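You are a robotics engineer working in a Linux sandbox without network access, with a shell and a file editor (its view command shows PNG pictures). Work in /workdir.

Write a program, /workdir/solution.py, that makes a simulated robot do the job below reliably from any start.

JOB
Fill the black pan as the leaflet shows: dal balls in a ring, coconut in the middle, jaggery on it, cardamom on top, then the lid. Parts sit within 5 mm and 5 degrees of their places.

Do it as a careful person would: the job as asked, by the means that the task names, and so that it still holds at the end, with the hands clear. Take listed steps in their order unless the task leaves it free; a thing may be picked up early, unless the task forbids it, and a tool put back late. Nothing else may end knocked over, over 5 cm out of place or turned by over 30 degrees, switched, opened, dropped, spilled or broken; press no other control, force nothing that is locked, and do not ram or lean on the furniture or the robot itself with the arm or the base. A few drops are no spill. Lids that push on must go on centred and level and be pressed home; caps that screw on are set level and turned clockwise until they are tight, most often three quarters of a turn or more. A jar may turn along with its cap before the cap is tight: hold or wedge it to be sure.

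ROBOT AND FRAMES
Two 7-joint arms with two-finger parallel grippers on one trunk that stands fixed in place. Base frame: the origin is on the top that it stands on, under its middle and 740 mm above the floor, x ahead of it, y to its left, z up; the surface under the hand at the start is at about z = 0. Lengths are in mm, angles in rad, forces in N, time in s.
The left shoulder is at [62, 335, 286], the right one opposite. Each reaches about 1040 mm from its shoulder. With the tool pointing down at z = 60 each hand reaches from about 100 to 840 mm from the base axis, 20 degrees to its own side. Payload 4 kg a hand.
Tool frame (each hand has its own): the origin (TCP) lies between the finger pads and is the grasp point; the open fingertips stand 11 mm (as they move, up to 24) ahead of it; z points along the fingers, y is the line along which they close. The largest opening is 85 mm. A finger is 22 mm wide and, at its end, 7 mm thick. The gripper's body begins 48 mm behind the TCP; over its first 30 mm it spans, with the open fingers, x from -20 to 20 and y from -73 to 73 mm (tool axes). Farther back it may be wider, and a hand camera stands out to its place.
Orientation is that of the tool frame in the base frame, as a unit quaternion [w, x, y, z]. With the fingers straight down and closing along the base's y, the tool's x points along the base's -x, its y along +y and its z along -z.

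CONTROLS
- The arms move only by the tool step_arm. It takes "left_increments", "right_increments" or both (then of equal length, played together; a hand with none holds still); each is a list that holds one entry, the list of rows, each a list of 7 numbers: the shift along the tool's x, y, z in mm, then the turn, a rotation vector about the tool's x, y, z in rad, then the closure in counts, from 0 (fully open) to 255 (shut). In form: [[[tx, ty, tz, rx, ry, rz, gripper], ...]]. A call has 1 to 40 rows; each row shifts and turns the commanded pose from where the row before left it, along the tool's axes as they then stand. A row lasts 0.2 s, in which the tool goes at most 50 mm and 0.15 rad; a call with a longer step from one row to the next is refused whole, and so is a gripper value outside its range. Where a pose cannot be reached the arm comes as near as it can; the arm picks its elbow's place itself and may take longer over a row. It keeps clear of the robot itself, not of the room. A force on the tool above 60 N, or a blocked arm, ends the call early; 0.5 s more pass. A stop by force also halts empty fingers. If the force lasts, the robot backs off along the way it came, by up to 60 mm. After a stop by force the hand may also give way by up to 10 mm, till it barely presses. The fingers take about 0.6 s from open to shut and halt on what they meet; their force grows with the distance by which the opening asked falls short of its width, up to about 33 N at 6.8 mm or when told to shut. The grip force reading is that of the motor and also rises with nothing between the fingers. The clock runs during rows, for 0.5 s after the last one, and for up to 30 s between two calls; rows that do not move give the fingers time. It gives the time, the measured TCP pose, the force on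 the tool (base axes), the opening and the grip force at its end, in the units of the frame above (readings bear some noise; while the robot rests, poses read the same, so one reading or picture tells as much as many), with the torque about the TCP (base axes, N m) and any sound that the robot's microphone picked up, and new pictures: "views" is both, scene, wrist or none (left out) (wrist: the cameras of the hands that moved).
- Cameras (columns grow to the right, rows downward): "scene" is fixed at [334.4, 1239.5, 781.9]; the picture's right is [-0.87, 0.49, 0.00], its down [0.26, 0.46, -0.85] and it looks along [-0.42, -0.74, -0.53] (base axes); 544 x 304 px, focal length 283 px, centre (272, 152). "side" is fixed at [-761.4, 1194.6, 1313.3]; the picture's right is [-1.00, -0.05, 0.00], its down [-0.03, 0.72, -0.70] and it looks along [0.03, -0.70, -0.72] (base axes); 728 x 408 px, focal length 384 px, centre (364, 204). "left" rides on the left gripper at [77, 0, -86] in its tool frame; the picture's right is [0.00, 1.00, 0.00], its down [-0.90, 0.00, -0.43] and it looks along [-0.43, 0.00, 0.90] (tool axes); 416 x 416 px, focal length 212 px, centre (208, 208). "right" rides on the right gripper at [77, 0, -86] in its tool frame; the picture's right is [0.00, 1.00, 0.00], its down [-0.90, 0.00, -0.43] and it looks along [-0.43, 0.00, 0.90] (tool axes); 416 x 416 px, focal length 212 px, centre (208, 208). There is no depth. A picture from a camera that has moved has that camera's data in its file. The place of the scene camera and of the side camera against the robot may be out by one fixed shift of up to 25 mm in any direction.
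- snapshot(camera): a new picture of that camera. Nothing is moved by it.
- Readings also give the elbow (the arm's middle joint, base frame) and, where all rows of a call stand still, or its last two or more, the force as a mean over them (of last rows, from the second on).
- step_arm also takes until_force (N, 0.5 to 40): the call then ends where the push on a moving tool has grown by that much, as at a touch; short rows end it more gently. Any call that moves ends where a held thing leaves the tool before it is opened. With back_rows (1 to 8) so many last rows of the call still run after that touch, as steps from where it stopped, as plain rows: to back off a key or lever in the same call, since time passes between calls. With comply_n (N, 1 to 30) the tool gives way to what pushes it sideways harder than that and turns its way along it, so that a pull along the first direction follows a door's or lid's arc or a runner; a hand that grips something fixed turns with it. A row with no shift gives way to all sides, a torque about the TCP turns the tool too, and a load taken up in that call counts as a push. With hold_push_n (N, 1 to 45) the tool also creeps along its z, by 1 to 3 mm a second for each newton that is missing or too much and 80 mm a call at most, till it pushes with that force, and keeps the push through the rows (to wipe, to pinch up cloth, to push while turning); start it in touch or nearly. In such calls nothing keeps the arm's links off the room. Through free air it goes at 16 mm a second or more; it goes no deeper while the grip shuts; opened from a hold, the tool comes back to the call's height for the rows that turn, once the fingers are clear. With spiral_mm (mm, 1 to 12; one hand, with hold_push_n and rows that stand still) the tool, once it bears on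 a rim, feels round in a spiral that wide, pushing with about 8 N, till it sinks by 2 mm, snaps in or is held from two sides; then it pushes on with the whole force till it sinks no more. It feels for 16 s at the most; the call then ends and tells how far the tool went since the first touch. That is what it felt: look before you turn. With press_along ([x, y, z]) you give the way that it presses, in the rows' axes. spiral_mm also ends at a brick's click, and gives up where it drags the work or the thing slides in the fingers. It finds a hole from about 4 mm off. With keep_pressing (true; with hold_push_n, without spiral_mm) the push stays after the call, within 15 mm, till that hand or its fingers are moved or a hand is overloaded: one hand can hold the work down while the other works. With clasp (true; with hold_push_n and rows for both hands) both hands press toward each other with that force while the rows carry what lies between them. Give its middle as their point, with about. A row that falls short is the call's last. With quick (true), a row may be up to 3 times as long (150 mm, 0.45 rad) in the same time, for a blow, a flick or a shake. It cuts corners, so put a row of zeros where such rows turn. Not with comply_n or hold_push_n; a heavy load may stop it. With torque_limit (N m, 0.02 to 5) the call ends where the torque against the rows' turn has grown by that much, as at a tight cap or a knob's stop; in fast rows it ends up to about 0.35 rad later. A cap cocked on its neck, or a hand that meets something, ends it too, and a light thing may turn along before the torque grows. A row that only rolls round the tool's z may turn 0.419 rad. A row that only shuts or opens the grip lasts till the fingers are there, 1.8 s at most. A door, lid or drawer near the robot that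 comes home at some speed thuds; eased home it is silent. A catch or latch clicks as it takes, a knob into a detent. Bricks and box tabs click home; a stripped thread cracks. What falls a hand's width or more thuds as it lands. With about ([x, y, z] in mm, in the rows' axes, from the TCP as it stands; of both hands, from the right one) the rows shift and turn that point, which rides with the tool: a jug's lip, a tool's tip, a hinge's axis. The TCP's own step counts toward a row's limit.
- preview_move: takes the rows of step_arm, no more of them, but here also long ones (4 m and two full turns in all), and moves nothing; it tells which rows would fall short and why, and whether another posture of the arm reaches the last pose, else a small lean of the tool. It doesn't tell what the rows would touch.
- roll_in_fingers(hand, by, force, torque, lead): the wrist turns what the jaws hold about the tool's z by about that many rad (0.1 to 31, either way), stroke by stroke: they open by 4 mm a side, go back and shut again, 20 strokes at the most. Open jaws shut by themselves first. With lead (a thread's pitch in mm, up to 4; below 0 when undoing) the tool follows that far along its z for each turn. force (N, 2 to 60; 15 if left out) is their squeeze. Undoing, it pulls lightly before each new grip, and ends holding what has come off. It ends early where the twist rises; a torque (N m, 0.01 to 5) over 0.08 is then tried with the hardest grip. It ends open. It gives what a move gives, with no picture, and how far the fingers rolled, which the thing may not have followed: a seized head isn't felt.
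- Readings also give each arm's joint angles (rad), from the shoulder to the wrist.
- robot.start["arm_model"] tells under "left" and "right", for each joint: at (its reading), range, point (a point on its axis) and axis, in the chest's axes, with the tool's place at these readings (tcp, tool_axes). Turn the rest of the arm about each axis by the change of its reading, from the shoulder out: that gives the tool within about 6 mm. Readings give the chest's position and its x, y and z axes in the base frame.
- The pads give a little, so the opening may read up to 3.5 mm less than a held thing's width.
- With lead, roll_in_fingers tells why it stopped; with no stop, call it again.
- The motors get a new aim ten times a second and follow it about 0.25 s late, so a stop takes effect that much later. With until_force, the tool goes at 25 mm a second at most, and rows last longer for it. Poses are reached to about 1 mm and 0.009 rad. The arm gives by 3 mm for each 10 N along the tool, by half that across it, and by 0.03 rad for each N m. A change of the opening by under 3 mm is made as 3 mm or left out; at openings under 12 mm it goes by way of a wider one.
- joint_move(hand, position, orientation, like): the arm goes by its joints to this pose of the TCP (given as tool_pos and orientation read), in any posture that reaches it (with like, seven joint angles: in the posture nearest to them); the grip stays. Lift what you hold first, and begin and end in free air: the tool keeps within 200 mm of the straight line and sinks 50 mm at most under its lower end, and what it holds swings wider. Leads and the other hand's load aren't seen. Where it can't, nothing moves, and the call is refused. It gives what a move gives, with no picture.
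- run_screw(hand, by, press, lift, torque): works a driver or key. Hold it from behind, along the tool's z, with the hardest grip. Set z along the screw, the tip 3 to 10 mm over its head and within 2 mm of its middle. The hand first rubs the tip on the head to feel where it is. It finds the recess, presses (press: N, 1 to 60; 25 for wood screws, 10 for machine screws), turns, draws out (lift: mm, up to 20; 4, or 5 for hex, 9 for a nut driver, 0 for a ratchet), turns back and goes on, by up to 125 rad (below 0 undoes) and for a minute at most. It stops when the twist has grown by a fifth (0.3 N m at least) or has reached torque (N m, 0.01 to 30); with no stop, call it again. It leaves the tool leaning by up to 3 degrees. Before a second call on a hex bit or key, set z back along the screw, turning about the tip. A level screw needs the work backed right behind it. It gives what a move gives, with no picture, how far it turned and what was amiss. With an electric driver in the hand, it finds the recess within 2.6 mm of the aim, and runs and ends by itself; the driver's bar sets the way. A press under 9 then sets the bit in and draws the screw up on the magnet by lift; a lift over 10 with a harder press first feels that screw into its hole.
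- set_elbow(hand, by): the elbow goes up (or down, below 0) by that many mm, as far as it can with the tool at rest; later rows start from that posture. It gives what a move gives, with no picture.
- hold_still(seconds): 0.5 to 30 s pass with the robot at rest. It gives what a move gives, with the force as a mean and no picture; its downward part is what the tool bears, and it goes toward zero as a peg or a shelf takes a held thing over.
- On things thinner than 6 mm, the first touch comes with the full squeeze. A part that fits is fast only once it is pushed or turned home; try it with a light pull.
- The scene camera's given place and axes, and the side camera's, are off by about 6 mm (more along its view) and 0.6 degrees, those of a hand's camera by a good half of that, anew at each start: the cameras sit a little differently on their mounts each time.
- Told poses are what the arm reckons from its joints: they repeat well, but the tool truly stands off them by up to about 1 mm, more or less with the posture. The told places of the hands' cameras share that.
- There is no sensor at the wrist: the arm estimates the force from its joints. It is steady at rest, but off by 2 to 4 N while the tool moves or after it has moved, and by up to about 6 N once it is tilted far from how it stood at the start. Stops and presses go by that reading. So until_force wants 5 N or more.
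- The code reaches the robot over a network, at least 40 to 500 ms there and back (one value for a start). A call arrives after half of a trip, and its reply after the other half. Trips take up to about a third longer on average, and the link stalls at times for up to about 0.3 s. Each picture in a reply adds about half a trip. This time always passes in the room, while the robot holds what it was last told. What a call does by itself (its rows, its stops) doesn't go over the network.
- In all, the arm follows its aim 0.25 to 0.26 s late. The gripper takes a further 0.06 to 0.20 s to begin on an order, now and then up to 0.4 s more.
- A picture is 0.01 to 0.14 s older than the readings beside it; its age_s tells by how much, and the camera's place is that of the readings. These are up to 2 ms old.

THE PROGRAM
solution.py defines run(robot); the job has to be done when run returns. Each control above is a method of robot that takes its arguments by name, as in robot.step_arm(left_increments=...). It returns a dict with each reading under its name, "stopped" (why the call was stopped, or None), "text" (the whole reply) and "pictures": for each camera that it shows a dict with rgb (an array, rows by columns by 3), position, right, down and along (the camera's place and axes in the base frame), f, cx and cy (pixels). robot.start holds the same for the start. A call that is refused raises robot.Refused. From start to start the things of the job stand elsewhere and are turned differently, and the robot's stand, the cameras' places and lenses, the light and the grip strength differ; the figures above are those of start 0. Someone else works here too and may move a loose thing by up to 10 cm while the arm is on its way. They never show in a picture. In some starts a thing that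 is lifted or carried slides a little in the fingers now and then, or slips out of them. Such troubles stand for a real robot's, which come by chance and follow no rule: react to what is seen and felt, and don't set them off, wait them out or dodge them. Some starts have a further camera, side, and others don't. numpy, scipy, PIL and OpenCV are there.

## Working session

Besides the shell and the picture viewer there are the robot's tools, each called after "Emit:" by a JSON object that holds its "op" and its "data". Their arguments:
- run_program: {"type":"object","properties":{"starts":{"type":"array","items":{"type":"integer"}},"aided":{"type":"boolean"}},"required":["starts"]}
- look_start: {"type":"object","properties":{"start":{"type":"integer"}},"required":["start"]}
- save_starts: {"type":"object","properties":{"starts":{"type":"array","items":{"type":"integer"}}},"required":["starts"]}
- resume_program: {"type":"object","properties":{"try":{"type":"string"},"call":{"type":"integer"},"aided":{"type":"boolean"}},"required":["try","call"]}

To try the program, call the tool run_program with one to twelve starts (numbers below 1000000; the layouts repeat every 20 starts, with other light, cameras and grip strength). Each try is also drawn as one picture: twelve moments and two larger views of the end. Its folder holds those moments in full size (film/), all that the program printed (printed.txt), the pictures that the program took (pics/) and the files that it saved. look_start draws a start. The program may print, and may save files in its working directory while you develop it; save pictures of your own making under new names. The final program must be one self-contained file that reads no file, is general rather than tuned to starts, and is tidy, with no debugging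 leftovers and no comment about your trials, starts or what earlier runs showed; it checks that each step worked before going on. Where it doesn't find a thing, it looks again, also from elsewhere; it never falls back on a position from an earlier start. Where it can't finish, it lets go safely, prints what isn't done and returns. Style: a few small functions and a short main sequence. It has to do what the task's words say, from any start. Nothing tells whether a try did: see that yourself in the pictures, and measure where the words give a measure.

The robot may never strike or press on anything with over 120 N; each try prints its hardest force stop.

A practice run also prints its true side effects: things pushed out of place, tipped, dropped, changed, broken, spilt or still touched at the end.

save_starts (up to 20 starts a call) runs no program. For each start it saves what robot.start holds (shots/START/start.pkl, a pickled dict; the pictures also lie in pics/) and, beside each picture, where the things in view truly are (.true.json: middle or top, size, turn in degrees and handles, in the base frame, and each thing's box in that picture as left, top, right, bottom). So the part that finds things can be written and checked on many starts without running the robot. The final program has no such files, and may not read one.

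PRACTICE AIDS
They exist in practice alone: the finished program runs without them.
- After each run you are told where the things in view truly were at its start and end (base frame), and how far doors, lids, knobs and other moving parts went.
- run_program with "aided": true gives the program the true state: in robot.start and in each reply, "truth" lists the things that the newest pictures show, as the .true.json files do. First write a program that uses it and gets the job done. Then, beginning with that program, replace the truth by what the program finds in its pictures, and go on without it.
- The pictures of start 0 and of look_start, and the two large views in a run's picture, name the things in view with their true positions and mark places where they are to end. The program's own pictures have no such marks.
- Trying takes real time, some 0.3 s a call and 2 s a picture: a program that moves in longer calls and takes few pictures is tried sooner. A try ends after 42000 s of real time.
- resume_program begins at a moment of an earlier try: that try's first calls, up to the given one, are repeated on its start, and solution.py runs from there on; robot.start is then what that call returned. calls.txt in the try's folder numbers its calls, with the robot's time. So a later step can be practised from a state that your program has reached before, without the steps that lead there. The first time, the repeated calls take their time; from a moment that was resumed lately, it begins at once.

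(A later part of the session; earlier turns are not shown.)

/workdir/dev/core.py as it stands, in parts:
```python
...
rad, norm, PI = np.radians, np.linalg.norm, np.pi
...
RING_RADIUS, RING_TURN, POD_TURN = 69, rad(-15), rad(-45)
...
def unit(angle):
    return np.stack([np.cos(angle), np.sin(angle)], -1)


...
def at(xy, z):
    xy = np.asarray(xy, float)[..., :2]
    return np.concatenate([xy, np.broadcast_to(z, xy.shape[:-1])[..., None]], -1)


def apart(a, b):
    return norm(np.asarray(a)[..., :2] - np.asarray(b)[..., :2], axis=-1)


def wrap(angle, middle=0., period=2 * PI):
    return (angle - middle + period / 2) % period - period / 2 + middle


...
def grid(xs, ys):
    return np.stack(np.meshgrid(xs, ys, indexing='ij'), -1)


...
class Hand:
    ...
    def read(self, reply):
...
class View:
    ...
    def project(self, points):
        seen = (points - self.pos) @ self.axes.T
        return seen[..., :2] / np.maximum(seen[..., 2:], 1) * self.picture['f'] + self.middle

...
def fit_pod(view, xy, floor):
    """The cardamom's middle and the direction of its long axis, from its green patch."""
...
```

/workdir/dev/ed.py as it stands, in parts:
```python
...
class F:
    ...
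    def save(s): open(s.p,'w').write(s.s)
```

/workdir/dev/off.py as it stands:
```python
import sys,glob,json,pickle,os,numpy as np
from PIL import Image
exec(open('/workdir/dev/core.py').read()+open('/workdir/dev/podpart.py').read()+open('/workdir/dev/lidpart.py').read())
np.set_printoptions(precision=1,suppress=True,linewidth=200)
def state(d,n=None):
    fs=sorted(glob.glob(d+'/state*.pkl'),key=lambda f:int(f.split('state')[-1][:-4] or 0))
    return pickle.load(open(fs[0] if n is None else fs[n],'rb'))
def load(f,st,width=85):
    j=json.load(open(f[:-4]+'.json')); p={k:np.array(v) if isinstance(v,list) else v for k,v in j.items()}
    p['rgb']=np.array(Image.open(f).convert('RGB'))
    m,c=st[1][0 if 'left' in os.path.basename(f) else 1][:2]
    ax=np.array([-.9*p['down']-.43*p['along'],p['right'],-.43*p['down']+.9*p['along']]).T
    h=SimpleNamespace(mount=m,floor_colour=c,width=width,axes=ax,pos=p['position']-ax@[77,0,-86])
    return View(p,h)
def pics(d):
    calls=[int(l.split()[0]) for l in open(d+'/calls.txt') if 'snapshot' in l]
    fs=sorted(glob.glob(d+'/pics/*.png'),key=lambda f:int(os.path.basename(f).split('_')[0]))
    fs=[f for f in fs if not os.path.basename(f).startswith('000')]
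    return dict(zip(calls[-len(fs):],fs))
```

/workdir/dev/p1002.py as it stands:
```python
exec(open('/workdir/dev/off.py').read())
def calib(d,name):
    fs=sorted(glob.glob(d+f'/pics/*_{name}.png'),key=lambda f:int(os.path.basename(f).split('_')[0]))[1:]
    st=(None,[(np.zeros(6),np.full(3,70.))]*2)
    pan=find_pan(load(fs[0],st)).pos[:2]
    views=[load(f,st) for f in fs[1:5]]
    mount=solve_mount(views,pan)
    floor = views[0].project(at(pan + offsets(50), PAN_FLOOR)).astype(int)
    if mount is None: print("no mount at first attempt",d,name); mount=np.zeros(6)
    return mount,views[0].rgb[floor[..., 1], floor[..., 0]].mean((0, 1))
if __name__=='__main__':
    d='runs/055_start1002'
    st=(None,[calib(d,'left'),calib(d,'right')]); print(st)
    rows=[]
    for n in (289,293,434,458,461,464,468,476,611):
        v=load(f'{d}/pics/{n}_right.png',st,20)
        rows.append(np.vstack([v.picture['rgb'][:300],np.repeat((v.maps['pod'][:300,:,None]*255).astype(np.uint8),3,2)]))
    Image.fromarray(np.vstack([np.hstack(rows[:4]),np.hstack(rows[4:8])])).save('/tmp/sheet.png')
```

Emit:
{"op": "run_program", "data": {"starts": [2001,2003,2005,2007,2009,2011,2013,2015,2017,2019]}}

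```text
start 2001: the program ran to its end; ended at 955 s after 525 calls; force stops 0; side effects: none; picture: runs/058_start2001/film.png
truly, at the start (base frame, mm): black puran pan middle [405.0, 175.0, 25.0], turned -90.0 degrees; dal ball middle [283.0, -60.0, 21.0], turned 90.0 degrees; dal ball middle [283.0, -135.0, 21.0], turned 140.0 degrees; dal ball middle [358.0, -60.0, 21.0], turned -170.0 degrees; dal ball middle [358.0, -135.0, 21.0], turned -120.0 degrees; dal ball middle [433.0, -60.0, 21.0], turned -70.0 degrees; dal ball middle [433.0, -135.0, 21.0], turned -20.0 degrees; coconut cake middle [423.0, -235.0, 14.0], turned 90.0 degrees; jaggery block middle [336.0, -212.0, 15.0], turned 90.0 degrees; large cardamom middle [475.0, -248.0, 16.0], turned 98.0 degrees; glass lid middle [360.0, 430.0, 34.0], turned -90.0 degrees; ingredient tray middle [358.0, -160.0, 9.0], turned -90.0 degrees; puran leaflet middle [645.0, 11.0, 133.0], turned -90.0 degrees; orange t-shirt middle [377.0, -468.0, 36.0], its own corners (two of the hem, then the upper outer ends) [[373.0, -389.0, 5.0], [381.0, -461.0, 5.0], [279.0, -517.0, 5.0], [454.0, -413.0, 5.0]], the middle of its top edge [355.0, -552.0, 9.0], 21% lying open; washing basket middle [368.0, -465.0, 40.0], turned 180.0 degrees
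truly, at the end (base frame, mm): black puran pan middle [405.0, 175.0, 25.0], turned -90.0 degrees; dal ball middle [430.0, 176.0, 22.0], turned 124.0 degrees; dal ball middle [430.0, 107.0, 22.0], turned 120.0 degrees; dal ball middle [371.0, 211.0, 22.0], turned 158.0 degrees; dal ball middle [311.0, 106.0, 22.0], turned -104.0 degrees; dal ball middle [309.0, 176.0, 22.0], turned -101.0 degrees; dal ball middle [370.0, 75.0, 22.0], turned -73.0 degrees; coconut cake middle [370.0, 143.0, 15.0], turned 82.0 degrees; jaggery block middle [370.0, 140.0, 36.0], turned 124.0 degrees; glass lid middle [371.0, 140.0, 76.0], turned -90.0 degrees; orange t-shirt middle [377.0, -468.0, 36.0], its own corners (two of the hem, then the upper outer ends) [[373.0, -389.0, 5.0], [381.0, -461.0, 5.0], [279.0, -517.0, 5.0], [454.0, -413.0, 5.0]], the middle of its top edge [355.0, -552.0, 9.0], 21% lying open; washing basket middle [368.0, -465.0, 40.0], turned 180.0 degrees; red napkin middle [393.0, 679.0, 15.0], its own corners [[360.0, 649.0, 1.0], [303.0, 709.0, 7.0], [362.0, 740.0, 3.0], [485.0, 583.0, 1.0]], 33% lying open; ingredient tray middle [358.0, -160.0, 9.0], turned -90.0 degrees

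start 2003: the program ran to its end; ended at 903 s after 445 calls; force stops 0; side effects: none; picture: runs/058_start2003/film.png
truly, at the start (base frame, mm): black puran pan middle [403.0, 67.0, 25.0], turned -92.0 degrees; dal ball middle [280.0, -162.0, 21.0], turned 90.0 degrees; dal ball middle [280.0, -237.0, 21.0], turned 140.0 degrees; dal ball middle [355.0, -162.0, 21.0], turned -170.0 degrees; dal ball middle [355.0, -237.0, 21.0], turned -120.0 degrees; dal ball middle [430.0, -161.0, 21.0], turned -70.0 degrees; dal ball middle [430.0, -236.0, 21.0], turned -20.0 degrees; coconut cake middle [421.0, -336.0, 14.0], turned 90.0 degrees; jaggery block middle [334.0, -314.0, 15.0], turned 90.0 degrees; glass lid middle [366.0, 323.0, 34.0], turned -92.0 degrees; puran leaflet middle [637.0, -105.0, 133.0], turned -92.0 degrees; orange t-shirt middle [378.0, -568.0, 36.0], its own corners (two of the hem, then the upper outer ends) [[373.0, -489.0, 5.0], [381.0, -561.0, 5.0], [279.0, -617.0, 5.0], [454.0, -513.0, 5.0]], the middle of its top edge [355.0, -652.0, 9.0], 21% lying open; washing basket middle [368.0, -565.0, 40.0], turned -180.0 degrees; ingredient tray middle [356.0, -262.0, 9.0], turned -90.0 degrees
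truly, at the end (base frame, mm): black puran pan middle [403.0, 67.0, 25.0], turned -92.0 degrees; dal ball middle [368.0, 100.0, 22.0], turned -2.0 degrees; dal ball middle [364.0, -36.0, 22.0], turned 81.0 degrees; dal ball middle [424.0, -4.0, 22.0], turned -172.0 degrees; dal ball middle [306.0, 1.0, 22.0], turned 175.0 degrees; dal ball middle [428.0, 63.0, 22.0], turned -47.0 degrees; dal ball middle [306.0, 67.0, 22.0], turned -16.0 degrees; coconut cake middle [365.0, 34.0, 15.0], turned 100.0 degrees; jaggery block middle [364.0, 32.0, 36.0], turned 138.0 degrees; glass lid middle [368.0, 31.0, 76.0], turned -92.0 degrees; orange t-shirt middle [378.0, -568.0, 36.0], its own corners (two of the hem, then the upper outer ends) [[373.0, -489.0, 5.0], [381.0, -561.0, 5.0], [279.0, -617.0, 5.0], [454.0, -513.0, 5.0]], the middle of its top edge [355.0, -652.0, 9.0], 21% lying open; washing basket middle [368.0, -565.0, 40.0], turned -180.0 degrees; red napkin middle [393.0, 579.0, 15.0], its own corners [[360.0, 550.0, 1.0], [303.0, 609.0, 7.0], [362.0, 640.0, 3.0], [485.0, 483.0, 1.0]], 33% lying open; ingredient tray middle [355.0, -262.0, 9.0], turned -90.0 degrees

start 2005: the program ran to its end; ended at 772 s after 369 calls; force stops 0; side effects: none; picture: runs/058_start2005/film.png
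truly, at the start (base frame, mm): black puran pan middle [408.0, 79.0, 25.0], turned -91.0 degrees; dal ball middle [274.0, -176.0, 21.0], turned 94.0 degrees; dal ball middle [279.0, -251.0, 21.0], turned 144.0 degrees; dal ball middle [349.0, -172.0, 21.0], turned -166.0 degrees; dal ball middle [354.0, -247.0, 21.0], turned -116.0 degrees; dal ball middle [424.0, -167.0, 21.0], turned -66.0 degrees; dal ball middle [429.0, -242.0, 21.0], turned -16.0 degrees; coconut cake middle [425.0, -342.0, 14.0], turned 94.0 degrees; jaggery block middle [337.0, -325.0, 15.0], turned 94.0 degrees; glass lid middle [366.0, 335.0, 34.0], turned -91.0 degrees; ingredient tray middle [355.0, -271.0, 9.0], turned -86.0 degrees; puran leaflet middle [646.0, -88.0, 133.0], turned -91.0 degrees; orange t-shirt middle [377.0, -568.0, 36.0], its own corners (two of the hem, then the upper outer ends) [[373.0, -489.0, 5.0], [381.0, -561.0, 5.0], [279.0, -617.0, 5.0], [454.0, -513.0, 5.0]], the middle of its top edge [355.0, -652.0, 9.0], 21% lying open; washing basket middle [368.0, -565.0, 40.0], turned 180.0 degrees
truly, at the end (base frame, mm): black puran pan middle [408.0, 79.0, 25.0], turned -91.0 degrees; dal ball middle [313.0, 80.0, 22.0], turned 67.0 degrees; dal ball middle [433.0, 11.0, 22.0], turned 137.0 degrees; dal ball middle [373.0, 114.0, 22.0], turned 150.0 degrees; dal ball middle [372.0, -25.0, 22.0], turned -157.0 degrees; dal ball middle [435.0, 78.0, 22.0], turned -42.0 degrees; dal ball middle [312.0, 10.0, 22.0], turned 34.0 degrees; coconut cake middle [372.0, 45.0, 15.0], turned 126.0 degrees; jaggery block middle [372.0, 45.0, 36.0], turned 142.0 degrees; glass lid middle [374.0, 42.0, 76.0], turned -91.0 degrees; orange t-shirt middle [377.0, -568.0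, 36.0], its own corners (two of the hem, then the upper outer ends) [[373.0, -489.0, 5.0], [381.0, -561.0, 5.0], [279.0, -617.0, 5.0], [454.0, -513.0, 5.0]], the middle of its top edge [355.0, -652.0, 9.0], 21% lying open; washing basket middle [368.0, -565.0, 40.0], turned 180.0 degrees; red napkin middle [393.0, 579.0, 15.0], its own corners [[360.0, 549.0, 1.0], [303.0, 609.0, 7.0], [362.0, 640.0, 3.0], [485.0, 483.0, 1.0]], 33% lying open; ingredient tray middle [355.0, -271.0, 9.0], turned -86.0 degrees

start 2007: the program ran to its end; ended at 717 s after 395 calls; force stops 0; side effects: none; picture: runs/058_start2007/film.png
truly, at the start (base frame, mm): black puran pan middle [403.0, 100.0, 25.0], turned -89.0 degrees; dal ball middle [283.0, -160.0, 21.0], turned 90.0 degrees; dal ball middle [283.0, -235.0, 21.0], turned 140.0 degrees; dal ball middle [358.0, -160.0, 21.0], turned -170.0 degrees; dal ball middle [358.0, -235.0, 21.0], turned -120.0 degrees; dal ball middle [433.0, -160.0, 21.0], turned -70.0 degrees; dal ball middle [433.0, -235.0, 21.0], turned -20.0 degrees; coconut cake middle [423.0, -335.0, 14.0], turned 90.0 degrees; jaggery block middle [336.0, -312.0, 15.0], turned 90.0 degrees; large cardamom middle [304.0, -389.0, 8.0], turned 127.0 degrees; glass lid middle [354.0, 355.0, 34.0], turned -89.0 degrees; ingredient tray middle [358.0, -260.0, 9.0], turned -90.0 degrees; orange t-shirt middle [378.0, -568.0, 36.0], its own corners (two of the hem, then the upper outer ends) [[373.0, -489.0, 5.0], [381.0, -561.0, 5.0], [279.0, -617.0, 5.0], [454.0, -513.0, 5.0]], the middle of its top edge [355.0, -652.0, 9.0], 21% lying open; washing basket middle [368.0, -565.0, 40.0], turned -180.0 degrees; puran leaflet middle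 [645.0, -61.0, 133.0], turned -89.0 degrees
truly, at the end (base frame, mm): black puran pan middle [403.0, 100.0, 25.0], turned -89.0 degrees; dal ball middle [429.0, 101.0, 22.0], turned 112.0 degrees; dal ball middle [309.0, 30.0, 22.0], turned -158.0 degrees; dal ball middle [368.0, 136.0, 22.0], turned 148.0 degrees; dal ball middle [370.0, -4.0, 22.0], turned -161.0 degrees; dal ball middle [307.0, 98.0, 22.0], turned -94.0 degrees; dal ball middle [428.0, 31.0, 22.0], turned -20.0 degrees; coconut cake middle [367.0, 63.0, 15.0], turned 132.0 degrees; jaggery block middle [367.0, 64.0, 36.0], turned 139.0 degrees; glass lid middle [370.0, 65.0, 76.0], turned -89.0 degrees; orange t-shirt middle [378.0, -568.0, 36.0], its own corners (two of the hem, then the upper outer ends) [[373.0, -489.0, 5.0], [381.0, -561.0, 5.0], [279.0, -617.0, 5.0], [454.0, -513.0, 5.0]], the middle of its top edge [355.0, -652.0, 9.0], 21% lying open; washing basket middle [368.0, -565.0, 40.0], turned -180.0 degrees; red napkin middle [393.0, 579.0, 15.0], its own corners [[360.0, 550.0, 1.0], [303.0, 609.0, 7.0], [362.0, 640.0, 3.0], [485.0, 483.0, 1.0]], 33% lying open; ingredient tray middle [358.0, -260.0, 9.0], turned -90.0 degrees

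start 2009: the program ran to its end; ended at 696 s after 375 calls; force stops 0; side effects: none; picture: runs/058_start2009/film.png
truly, at the start (base frame, mm): black puran pan middle [407.0, 41.0, 25.0], turned -94.0 degrees; dal ball middle [284.0, -212.0, 21.0], turned 85.0 degrees; dal ball middle [277.0, -286.0, 21.0], turned 135.0 degrees; dal ball middle [358.0, -218.0, 21.0], turned -175.0 degrees; dal ball middle [352.0, -293.0, 21.0], turned -125.0 degrees; dal ball middle [433.0, -225.0, 21.0], turned -75.0 degrees; dal ball middle [426.0, -300.0, 21.0], turned -25.0 degrees; coconut cake middle [408.0, -398.0, 14.0], turned 85.0 degrees; jaggery block middle [323.0, -368.0, 15.0], turned 85.0 degrees; large cardamom middle [357.0, -446.0, 8.0], turned 86.0 degrees; glass lid middle [381.0, 299.0, 34.0], turned -94.0 degrees; puran leaflet middle [634.0, -141.0, 133.0], turned -94.0 degrees; ingredient tray middle [349.0, -318.0, 9.0], turned -95.0 degrees; orange t-shirt middle [378.0, -618.0, 36.0], its own corners (two of the hem, then the upper outer ends) [[373.0, -539.0, 5.0], [381.0, -611.0, 5.0], [279.0, -667.0, 5.0], [454.0, -563.0, 5.0]], the middle of its top edge [355.0, -702.0, 9.0], 21% lying open; washing basket middle [368.0, -615.0, 40.0], turned -180.0 degrees
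truly, at the end (base frame, mm): black puran pan middle [407.0, 41.0, 25.0], turned -94.0 degrees; dal ball middle [431.0, 40.0, 22.0], turned 112.0 degrees; dal ball middle [308.0, -23.0, 22.0], turned 155.0 degrees; dal ball middle [375.0, 77.0, 22.0], turned 148.0 degrees; dal ball middle [365.0, -62.0, 22.0], turned -160.0 degrees; dal ball middle [312.0, 47.0, 22.0], turned -94.0 degrees; dal ball middle [427.0, -31.0, 22.0], turned -30.0 degrees; coconut cake middle [369.0, 8.0, 15.0], turned 124.0 degrees; jaggery block middle [368.0, 8.0, 36.0], turned 141.0 degrees; glass lid middle [370.0, 7.0, 76.0], turned -94.0 degrees; orange t-shirt middle [377.0, -622.0, 36.0], its own corners (two of the hem, then the upper outer ends) [[373.0, -543.0, 5.0], [381.0, -615.0, 5.0], [279.0, -671.0, 5.0], [454.0, -567.0, 5.0]], the middle of its top edge [355.0, -706.0, 9.0], 20% lying open; washing basket middle [368.0, -619.0, 40.0], turned -180.0 degrees; red napkin middle [393.0, 529.0, 15.0], its own corners [[360.0, 500.0, 1.0], [303.0, 559.0, 7.0], [362.0, 590.0, 3.0], [485.0, 433.0, 1.0]], 33% lying open; ingredient tray middle [351.0, -318.0, 9.0], turned -95.0 degrees

start 2011: the program ran to its end; ended at 701 s after 398 calls; force stops 0; side effects: none; picture: runs/058_start2011/film.png
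truly, at the start (base frame, mm): black puran pan middle [356.0, 151.0, 25.0], turned -93.0 degrees; dal ball middle [214.0, -114.0, 21.0], turned 96.0 degrees; dal ball middle [222.0, -189.0, 21.0], turned 146.0 degrees; dal ball middle [289.0, -107.0, 21.0], turned -164.0 degrees; dal ball middle [296.0, -181.0, 21.0], turned -114.0 degrees; dal ball middle [364.0, -99.0, 21.0], turned -64.0 degrees; dal ball middle [371.0, -174.0, 21.0], turned -14.0 degrees; coconut cake middle [371.0, -274.0, 14.0], turned 96.0 degrees; jaggery block middle [282.0, -260.0, 15.0], turned 96.0 degrees; large cardamom middle [400.0, -323.0, 8.0], turned 94.0 degrees; glass lid middle [323.0, 408.0, 34.0], turned -93.0 degrees; ingredient tray middle [299.0, -206.0, 9.0], turned -84.0 degrees; puran leaflet middle [588.0, -24.0, 133.0], turned -93.0 degrees; orange t-shirt middle [327.0, -518.0, 36.0], its own corners (two of the hem, then the upper outer ends) [[323.0, -439.0, 5.0], [331.0, -511.0, 5.0], [229.0, -567.0, 5.0], [404.0, -463.0, 5.0]], the middle of its top edge [305.0, -602.0, 9.0], 21% lying open; washing basket middle [318.0, -515.0, 40.0], turned 180.0 degrees
truly, at the end (base frame, mm): black puran pan middle [356.0, 151.0, 25.0], turned -93.0 degrees; dal ball middle [262.0, 157.0, 22.0], turned 58.0 degrees; dal ball middle [379.0, 82.0, 22.0], turned 88.0 degrees; dal ball middle [324.0, 189.0, 22.0], turned 155.0 degrees; dal ball middle [318.0, 50.0, 22.0], turned -170.0 degrees; dal ball middle [381.0, 151.0, 22.0], turned -34.0 degrees; dal ball middle [258.0, 87.0, 22.0], turned 33.0 degrees; coconut cake middle [320.0, 120.0, 15.0], turned 130.0 degrees; jaggery block middle [319.0, 119.0, 36.0], turned 138.0 degrees; glass lid middle [320.0, 117.0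, 76.0], turned -93.0 degrees; orange t-shirt middle [327.0, -518.0, 36.0], its own corners (two of the hem, then the upper outer ends) [[323.0, -439.0, 5.0], [331.0, -511.0, 5.0], [229.0, -567.0, 5.0], [404.0, -463.0, 5.0]], the middle of its top edge [305.0, -602.0, 9.0], 21% lying open; washing basket middle [318.0, -515.0, 40.0], turned 180.0 degrees; red napkin middle [343.0, 629.0, 15.0], its own corners [[310.0, 599.0, 1.0], [253.0, 659.0, 7.0], [312.0, 690.0, 3.0], [435.0, 533.0, 1.0]], 33% lying open; ingredient tray middle [301.0, -207.0, 9.0], turned -84.0 degrees

start 2013: the program ran to its end; ended at 998 s after 524 calls; force stops 0; side effects: none; picture: runs/058_start2013/film.png
truly, at the start (base frame, mm): black puran pan middle [408.0, -7.0, 25.0], turned -92.0 degrees; dal ball middle [283.0, -260.0, 21.0], turned 90.0 degrees; dal ball middle [283.0, -335.0, 21.0], turned 140.0 degrees; dal ball middle [358.0, -260.0, 21.0], turned -170.0 degrees; dal ball middle [358.0, -335.0, 21.0], turned -120.0 degrees; dal ball middle [433.0, -260.0, 21.0], turned -70.0 degrees; dal ball middle [433.0, -335.0, 21.0], turned -20.0 degrees; coconut cake middle [423.0, -435.0, 14.0], turned 90.0 degrees; jaggery block middle [336.0, -412.0, 15.0], turned 90.0 degrees; glass lid middle [373.0, 250.0, 34.0], turned -92.0 degrees; puran leaflet middle [641.0, -181.0, 133.0], turned -92.0 degrees; ingredient tray middle [358.0, -360.0, 9.0], turned -90.0 degrees; orange t-shirt middle [377.0, -668.0, 36.0], its own corners (two of the hem, then the upper outer ends) [[373.0, -589.0, 5.0], [381.0, -661.0, 5.0], [279.0, -717.0, 5.0], [454.0, -613.0, 5.0]], the middle of its top edge [355.0, -752.0, 9.0], 21% lying open; washing basket middle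 [368.0, -665.0, 40.0], turned 180.0 degrees
truly, at the end (base frame, mm): black puran pan middle [408.0, -7.0, 25.0], turned -92.0 degrees; dal ball middle [434.0, -7.0, 22.0], turned -27.0 degrees; dal ball middle [311.0, -72.0, 22.0], turned 17.0 degrees; dal ball middle [375.0, 29.0, 22.0], turned 146.0 degrees; dal ball middle [369.0, -109.0, 22.0], turned -144.0 degrees; dal ball middle [314.0, -2.0, 22.0], turned -59.0 degrees; dal ball middle [429.0, -77.0, 22.0], turned -24.0 degrees; coconut cake middle [374.0, -40.0, 15.0], turned 179.0 degrees; jaggery block middle [372.0, -40.0, 36.0], turned 149.0 degrees; glass lid middle [371.0, -42.0, 76.0], turned -92.0 degrees; orange t-shirt middle [377.0, -668.0, 36.0], its own corners (two of the hem, then the upper outer ends) [[373.0, -589.0, 5.0], [381.0, -661.0, 5.0], [279.0, -717.0, 5.0], [454.0, -613.0, 5.0]], the middle of its top edge [355.0, -752.0, 9.0], 21% lying open; washing basket middle [368.0, -665.0, 40.0], turned 180.0 degrees; red napkin middle [393.0, 479.0, 15.0], its own corners [[360.0, 449.0, 1.0], [303.0, 509.0, 7.0], [362.0, 540.0, 3.0], [485.0, 383.0, 1.0]], 33% lying open; ingredient tray middle [358.0, -361.0, 9.0], turned -90.0 degrees

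start 2015: the program ran to its end; ended at 588 s after 336 calls; force stops 0; side effects: none; picture: runs/058_start2015/film.png
truly, at the start (base frame, mm): black puran pan middle [404.0, 90.0, 25.0], turned -91.0 degrees; dal ball middle [283.0, -160.0, 21.0], turned 90.0 degrees; dal ball middle [283.0, -235.0, 21.0], turned 140.0 degrees; dal ball middle [358.0, -160.0, 21.0], turned -170.0 degrees; dal ball middle [358.0, -235.0, 21.0], turned -120.0 degrees; dal ball middle [433.0, -160.0, 21.0], turned -70.0 degrees; dal ball middle [433.0, -235.0, 21.0], turned -20.0 degrees; coconut cake middle [423.0, -335.0, 14.0], turned 90.0 degrees; jaggery block middle [336.0, -312.0, 15.0], turned 90.0 degrees; large cardamom middle [341.0, -385.0, 8.0], turned 83.0 degrees; glass lid middle [364.0, 346.0, 34.0], turned -91.0 degrees; ingredient tray middle [358.0, -260.0, 9.0], turned -90.0 degrees; puran leaflet middle [641.0, -79.0, 133.0], turned -91.0 degrees; orange t-shirt middle [378.0, -568.0, 36.0], its own corners (two of the hem, then the upper outer ends) [[373.0, -489.0, 5.0], [381.0, -561.0, 5.0], [279.0, -617.0, 5.0], [454.0, -513.0, 5.0]], the middle of its top edge [355.0, -652.0, 9.0], 21% lying open; washing basket middle [368.0, -565.0, 40.0], turned -180.0 degrees
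truly, at the end (base frame, mm): black puran pan middle [404.0, 90.0, 25.0], turned -91.0 degrees; dal ball middle [428.0, 89.0, 22.0], turned 112.0 degrees; dal ball middle [307.0, 20.0, 22.0], turned -158.0 degrees; dal ball middle [309.0, 91.0, 22.0], turned -150.0 degrees; dal ball middle [426.0, 20.0, 22.0], turned -104.0 degrees; dal ball middle [369.0, 125.0, 22.0], turned -159.0 degrees; dal ball middle [367.0, -12.0, 22.0], turned -80.0 degrees; coconut cake middle [366.0, 58.0, 15.0], turned 101.0 degrees; jaggery block middle [367.0, 56.0, 36.0], turned 139.0 degrees; glass lid middle [370.0, 54.0, 76.0], turned -91.0 degrees; orange t-shirt middle [378.0, -568.0, 36.0], its own corners (two of the hem, then the upper outer ends) [[373.0, -489.0, 5.0], [381.0, -561.0, 5.0], [279.0, -617.0, 5.0], [454.0, -513.0, 5.0]], the middle of its top edge [355.0, -652.0, 9.0], 21% lying open; washing basket middle [368.0, -565.0, 40.0], turned -180.0 degrees; red napkin middle [393.0, 579.0, 15.0], its own corners [[360.0, 550.0, 1.0], [303.0, 609.0, 7.0], [362.0, 640.0, 3.0], [485.0, 483.0, 1.0]], 33% lying open; ingredient tray middle [358.0, -261.0, 9.0], turned -90.0 degrees

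start 2017: the program ran to its end; ended at 686 s after 377 calls; force stops 0; side effects: none; picture: runs/058_start2017/film.png
truly, at the start (base frame, mm): black puran pan middle [402.0, 123.0, 25.0], turned -93.0 degrees; dal ball middle [283.0, -110.0, 21.0], turned 90.0 degrees; dal ball middle [283.0, -185.0, 21.0], turned 140.0 degrees; dal ball middle [358.0, -110.0, 21.0], turned -170.0 degrees; dal ball middle [358.0, -185.0, 21.0], turned -120.0 degrees; dal ball middle [433.0, -110.0, 21.0], turned -70.0 degrees; dal ball middle [433.0, -185.0, 21.0], turned -20.0 degrees; coconut cake middle [423.0, -285.0, 14.0], turned 90.0 degrees; jaggery block middle [336.0, -262.0, 15.0], turned 90.0 degrees; large cardamom middle [273.0, -250.0, 8.0], turned -100.0 degrees; glass lid middle [371.0, 380.0, 34.0], turned -93.0 degrees; ingredient tray middle [358.0, -210.0, 9.0], turned -90.0 degrees; puran leaflet middle [633.0, -54.0, 133.0], turned -93.0 degrees; orange t-shirt middle [378.0, -518.0, 36.0], its own corners (two of the hem, then the upper outer ends) [[373.0, -439.0, 5.0], [381.0, -511.0, 5.0], [279.0, -567.0, 5.0], [454.0, -463.0, 5.0]], the middle of its top edge [355.0, -602.0, 9.0], 21% lying open; washing basket middle [368.0, -515.0, 40.0], turned -180.0 degrees
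truly, at the end (base frame, mm): black puran pan middle [402.0, 123.0, 25.0], turned -93.0 degrees; dal ball middle [427.0, 120.0, 22.0], turned 116.0 degrees; dal ball middle [304.0, 58.0, 22.0], turned -156.0 degrees; dal ball middle [370.0, 158.0, 22.0], turned 152.0 degrees; dal ball middle [361.0, 21.0, 22.0], turned -177.0 degrees; dal ball middle [308.0, 125.0, 22.0], turned -89.0 degrees; dal ball middle [423.0, 53.0, 22.0], turned -24.0 degrees; coconut cake middle [365.0, 90.0, 15.0], turned 77.0 degrees; jaggery block middle [364.0, 89.0, 36.0], turned 131.0 degrees; glass lid middle [367.0, 87.0, 76.0], turned -93.0 degrees; orange t-shirt middle [378.0, -518.0, 36.0], its own corners (two of the hem, then the upper outer ends) [[373.0, -439.0, 5.0], [381.0, -511.0, 5.0], [279.0, -567.0, 5.0], [454.0, -463.0, 5.0]], the middle of its top edge [355.0, -602.0, 9.0], 21% lying open; washing basket middle [368.0, -515.0, 40.0], turned -180.0 degrees; red napkin middle [393.0, 629.0, 15.0], its own corners [[360.0, 600.0, 1.0], [303.0, 659.0, 7.0], [362.0, 690.0, 3.0], [485.0, 533.0, 1.0]], 33% lying open; ingredient tray middle [358.0, -210.0, 9.0], turned -90.0 degrees

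start 2019: the program ran to its end; ended at 852 s after 424 calls; force stops 0; side effects: none; picture: runs/058_start2019/film.png
truly, at the start (base frame, mm): black puran pan middle [403.0, 85.0, 25.0], turned -90.0 degrees; dal ball middle [278.0, -155.0, 21.0], turned 92.0 degrees; dal ball middle [281.0, -230.0, 21.0], turned 142.0 degrees; dal ball middle [353.0, -152.0, 21.0], turned -168.0 degrees; dal ball middle [356.0, -227.0, 21.0], turned -118.0 degrees; dal ball middle [428.0, -149.0, 21.0], turned -68.0 degrees; dal ball middle [430.0, -224.0, 21.0], turned -18.0 degrees; coconut cake middle [424.0, -325.0, 14.0], turned 92.0 degrees; jaggery block middle [337.0, -305.0, 15.0], turned 92.0 degrees; large cardamom middle [452.0, -374.0, 8.0], turned -176.0 degrees; glass lid middle [358.0, 340.0, 34.0], turned -90.0 degrees; ingredient tray middle [357.0, -252.0, 9.0], turned -88.0 degrees; orange t-shirt middle [378.0, -568.0, 36.0], its own corners (two of the hem, then the upper outer ends) [[373.0, -489.0, 5.0], [381.0, -561.0, 5.0], [279.0, -617.0, 5.0], [454.0, -513.0, 5.0]], the middle of its top edge [355.0, -652.0, 9.0], 21% lying open; washing basket middle [368.0, -565.0, 40.0], turned -180.0 degrees; puran leaflet middle [643.0, -80.0, 133.0], turned -90.0 degrees
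truly, at the end (base frame, mm): black puran pan middle [403.0, 85.0, 25.0], turned -90.0 degrees; dal ball middle [368.0, 120.0, 22.0], turned 0.0 degrees; dal ball middle [308.0, 15.0, 22.0], turned 172.0 degrees; dal ball middle [426.0, 84.0, 22.0], turned -97.0 degrees; dal ball middle [430.0, 16.0, 22.0], turned -94.0 degrees; dal ball middle [369.0, -17.0, 22.0], turned -117.0 degrees; dal ball middle [307.0, 85.0, 22.0], turned -16.0 degrees; coconut cake middle [367.0, 51.0, 15.0], turned 132.0 degrees; jaggery block middle [368.0, 50.0, 36.0], turned 139.0 degrees; glass lid middle [367.0, 50.0, 76.0], turned -90.0 degrees; orange t-shirt middle [378.0, -568.0, 36.0], its own corners (two of the hem, then the upper outer ends) [[373.0, -489.0, 5.0], [381.0, -561.0, 5.0], [279.0, -617.0, 5.0], [454.0, -513.0, 5.0]], the middle of its top edge [355.0, -652.0, 9.0], 21% lying open; washing basket middle [368.0, -565.0, 40.0], turned -180.0 degrees; red napkin middle [393.0, 579.0, 15.0], its own corners [[360.0, 550.0, 1.0], [303.0, 609.0, 7.0], [362.0, 640.0, 3.0], [485.0, 483.0, 1.0]], 33% lying open; ingredient tray middle [356.0, -252.0, 9.0], turned -88.0 degrees
```

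```bash
cd /workdir; cat runs/058_*/printed.txt; cat > /tmp/c.py <<'EOF'
__name__='x'
exec(open('/workdir/dev/p1002.py').read())
END={2001:((405,175,-90),[(430,176),(430,107),(371,211),(311,106),(309,176),(370,75)],(370,143),(370,140),(371,140)),
2003:((403,67,-92),[(368,100),(364,-36),(424,-4),(306,1),(428,63),(306,67)],(365,34),(364,32),(368,31)),
2005:((408,79,-91),[(313,80),(433,11),(373,114),(372,-25),(435,78),(312,10)],(372,45),(372,45),(374,42)),
2007:((403,100,-89),[(429,101),(309,30),(368,136),(370,-4),(307,98),(428,31)],(367,63),(367,64),(370,65)),
2009:((407,41,-94),[(431,40),(308,-23),(375,77),(365,-62),(312,47),(427,-31)],(369,8),(368,8),(370,7)),
2011:((356,151,-93),[(262,157),(379,82),(324,189),(318,50),(381,151),(258,87)],(320,120),(319,119),(320,117)),
2013:((408,-7,-92),[(434,-7),(311,-72),(375,29),(369,-109),(314,-2),(429,-77)],(374,-40),(372,-40),(371,-42)),
2015:((404,90,-91),[(428,89),(307,20),(309,91),(426,20),(369,125),(367,-12)],(366,58),(367,56),(370,54)),
2017:((402,123,-93),[(427,120),(304,58),(370,158),(361,21),(308,125),(423,53)],(365,90),(364,89),(367,87)),
2019:((403,85,-90),[(368,120),(308,15),(426,84),(430,16),(369,-17),(307,85)],(367,51),(368,50),(367,50))}
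cols=[]
for n,(p,B,co,ja,li) in END.items():
    d=f'runs/058_start{n}'; h=rad(p[2]+135); c=np.array(p[:2])-49.5*unit(h); ring=c+69*unit(h-rad(15)+np.arange(6)*PI/3)
    st=(None,[calib(d,'left'),calib(d,'right')]); P=pics(d)
    kr=max(k for k in P if 'right' in P[k]); v=load(P[kr],st,15); pod=fit_pod(v,c,46.9)
    kl=sorted(k for k in P if 'left' in P[k]); ims=[]
    for k in (kr,kl[-3],kl[-2],kl[-1]):
        w=load(P[k],st,70); G=at(c+grid(np.arange(-37.5,37.5,.5),np.arange(-37.5,37.5,.5)),51)
        im=cv2.remap(w.picture['rgb'],w.project(G).astype(np.float32),None,cv2.INTER_CUBIC)
        im=(255*(im/255.)**.7).astype(np.uint8); cv2.circle(im,(75,75),1,(255,255,255)); ims.append(im)
    cols.append(np.vstack(ims))
    print(n,'balls max %.1f coconut %.1f jaggery %.1f lid %.1f'%(max(apart(B,q).min() for q in ring),apart(co,c),apart(ja,c),apart(li,c)),
          'pod %.1f mm %.1f deg'%(apart(pod.pos,c),np.degrees(wrap(pod.axis-h-POD_TURN,0,PI))))
Image.fromarray(np.hstack(cols)).save('/tmp/sheet.png')
EOF
python3 /tmp/c.py
```

```text
2001 balls max 4.0 coconut 3.0 jaggery 0.0 lid 1.0 pod 3.6 mm 0.1 deg
2003 balls max 3.6 coconut 2.0 jaggery 3.1 lid 2.5 pod 1.9 mm 0.0 deg
2005 balls max 2.4 coconut 0.6 jaggery 0.6 lid 3.1 pod 0.4 mm 0.6 deg
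2007 balls max 2.7 coconut 2.1 jaggery 1.7 lid 1.5 pod 0.9 mm 0.3 deg
2009 balls max 1.7 coconut 0.8 jaggery 1.7 lid 1.6 pod 1.9 mm -0.1 deg
2011 balls max 2.6 coconut 2.3 jaggery 1.1 lid 1.2 pod 4.0 mm 0.6 deg
2013 balls max 2.3 coconut 2.3 jaggery 0.8 lid 1.5 pod 1.1 mm -1.5 deg
2015 balls max 2.4 coconut 3.4 jaggery 1.4 lid 2.3 pod 3.7 mm 0.2 deg
2017 balls max 2.5 coconut 0.2 jaggery 1.5 lid 3.4 pod 1.1 mm -0.2 deg
2019 balls max 2.3 coconut 1.4 jaggery 0.0 lid 1.0 pod 3.5 mm -0.6 deg
```

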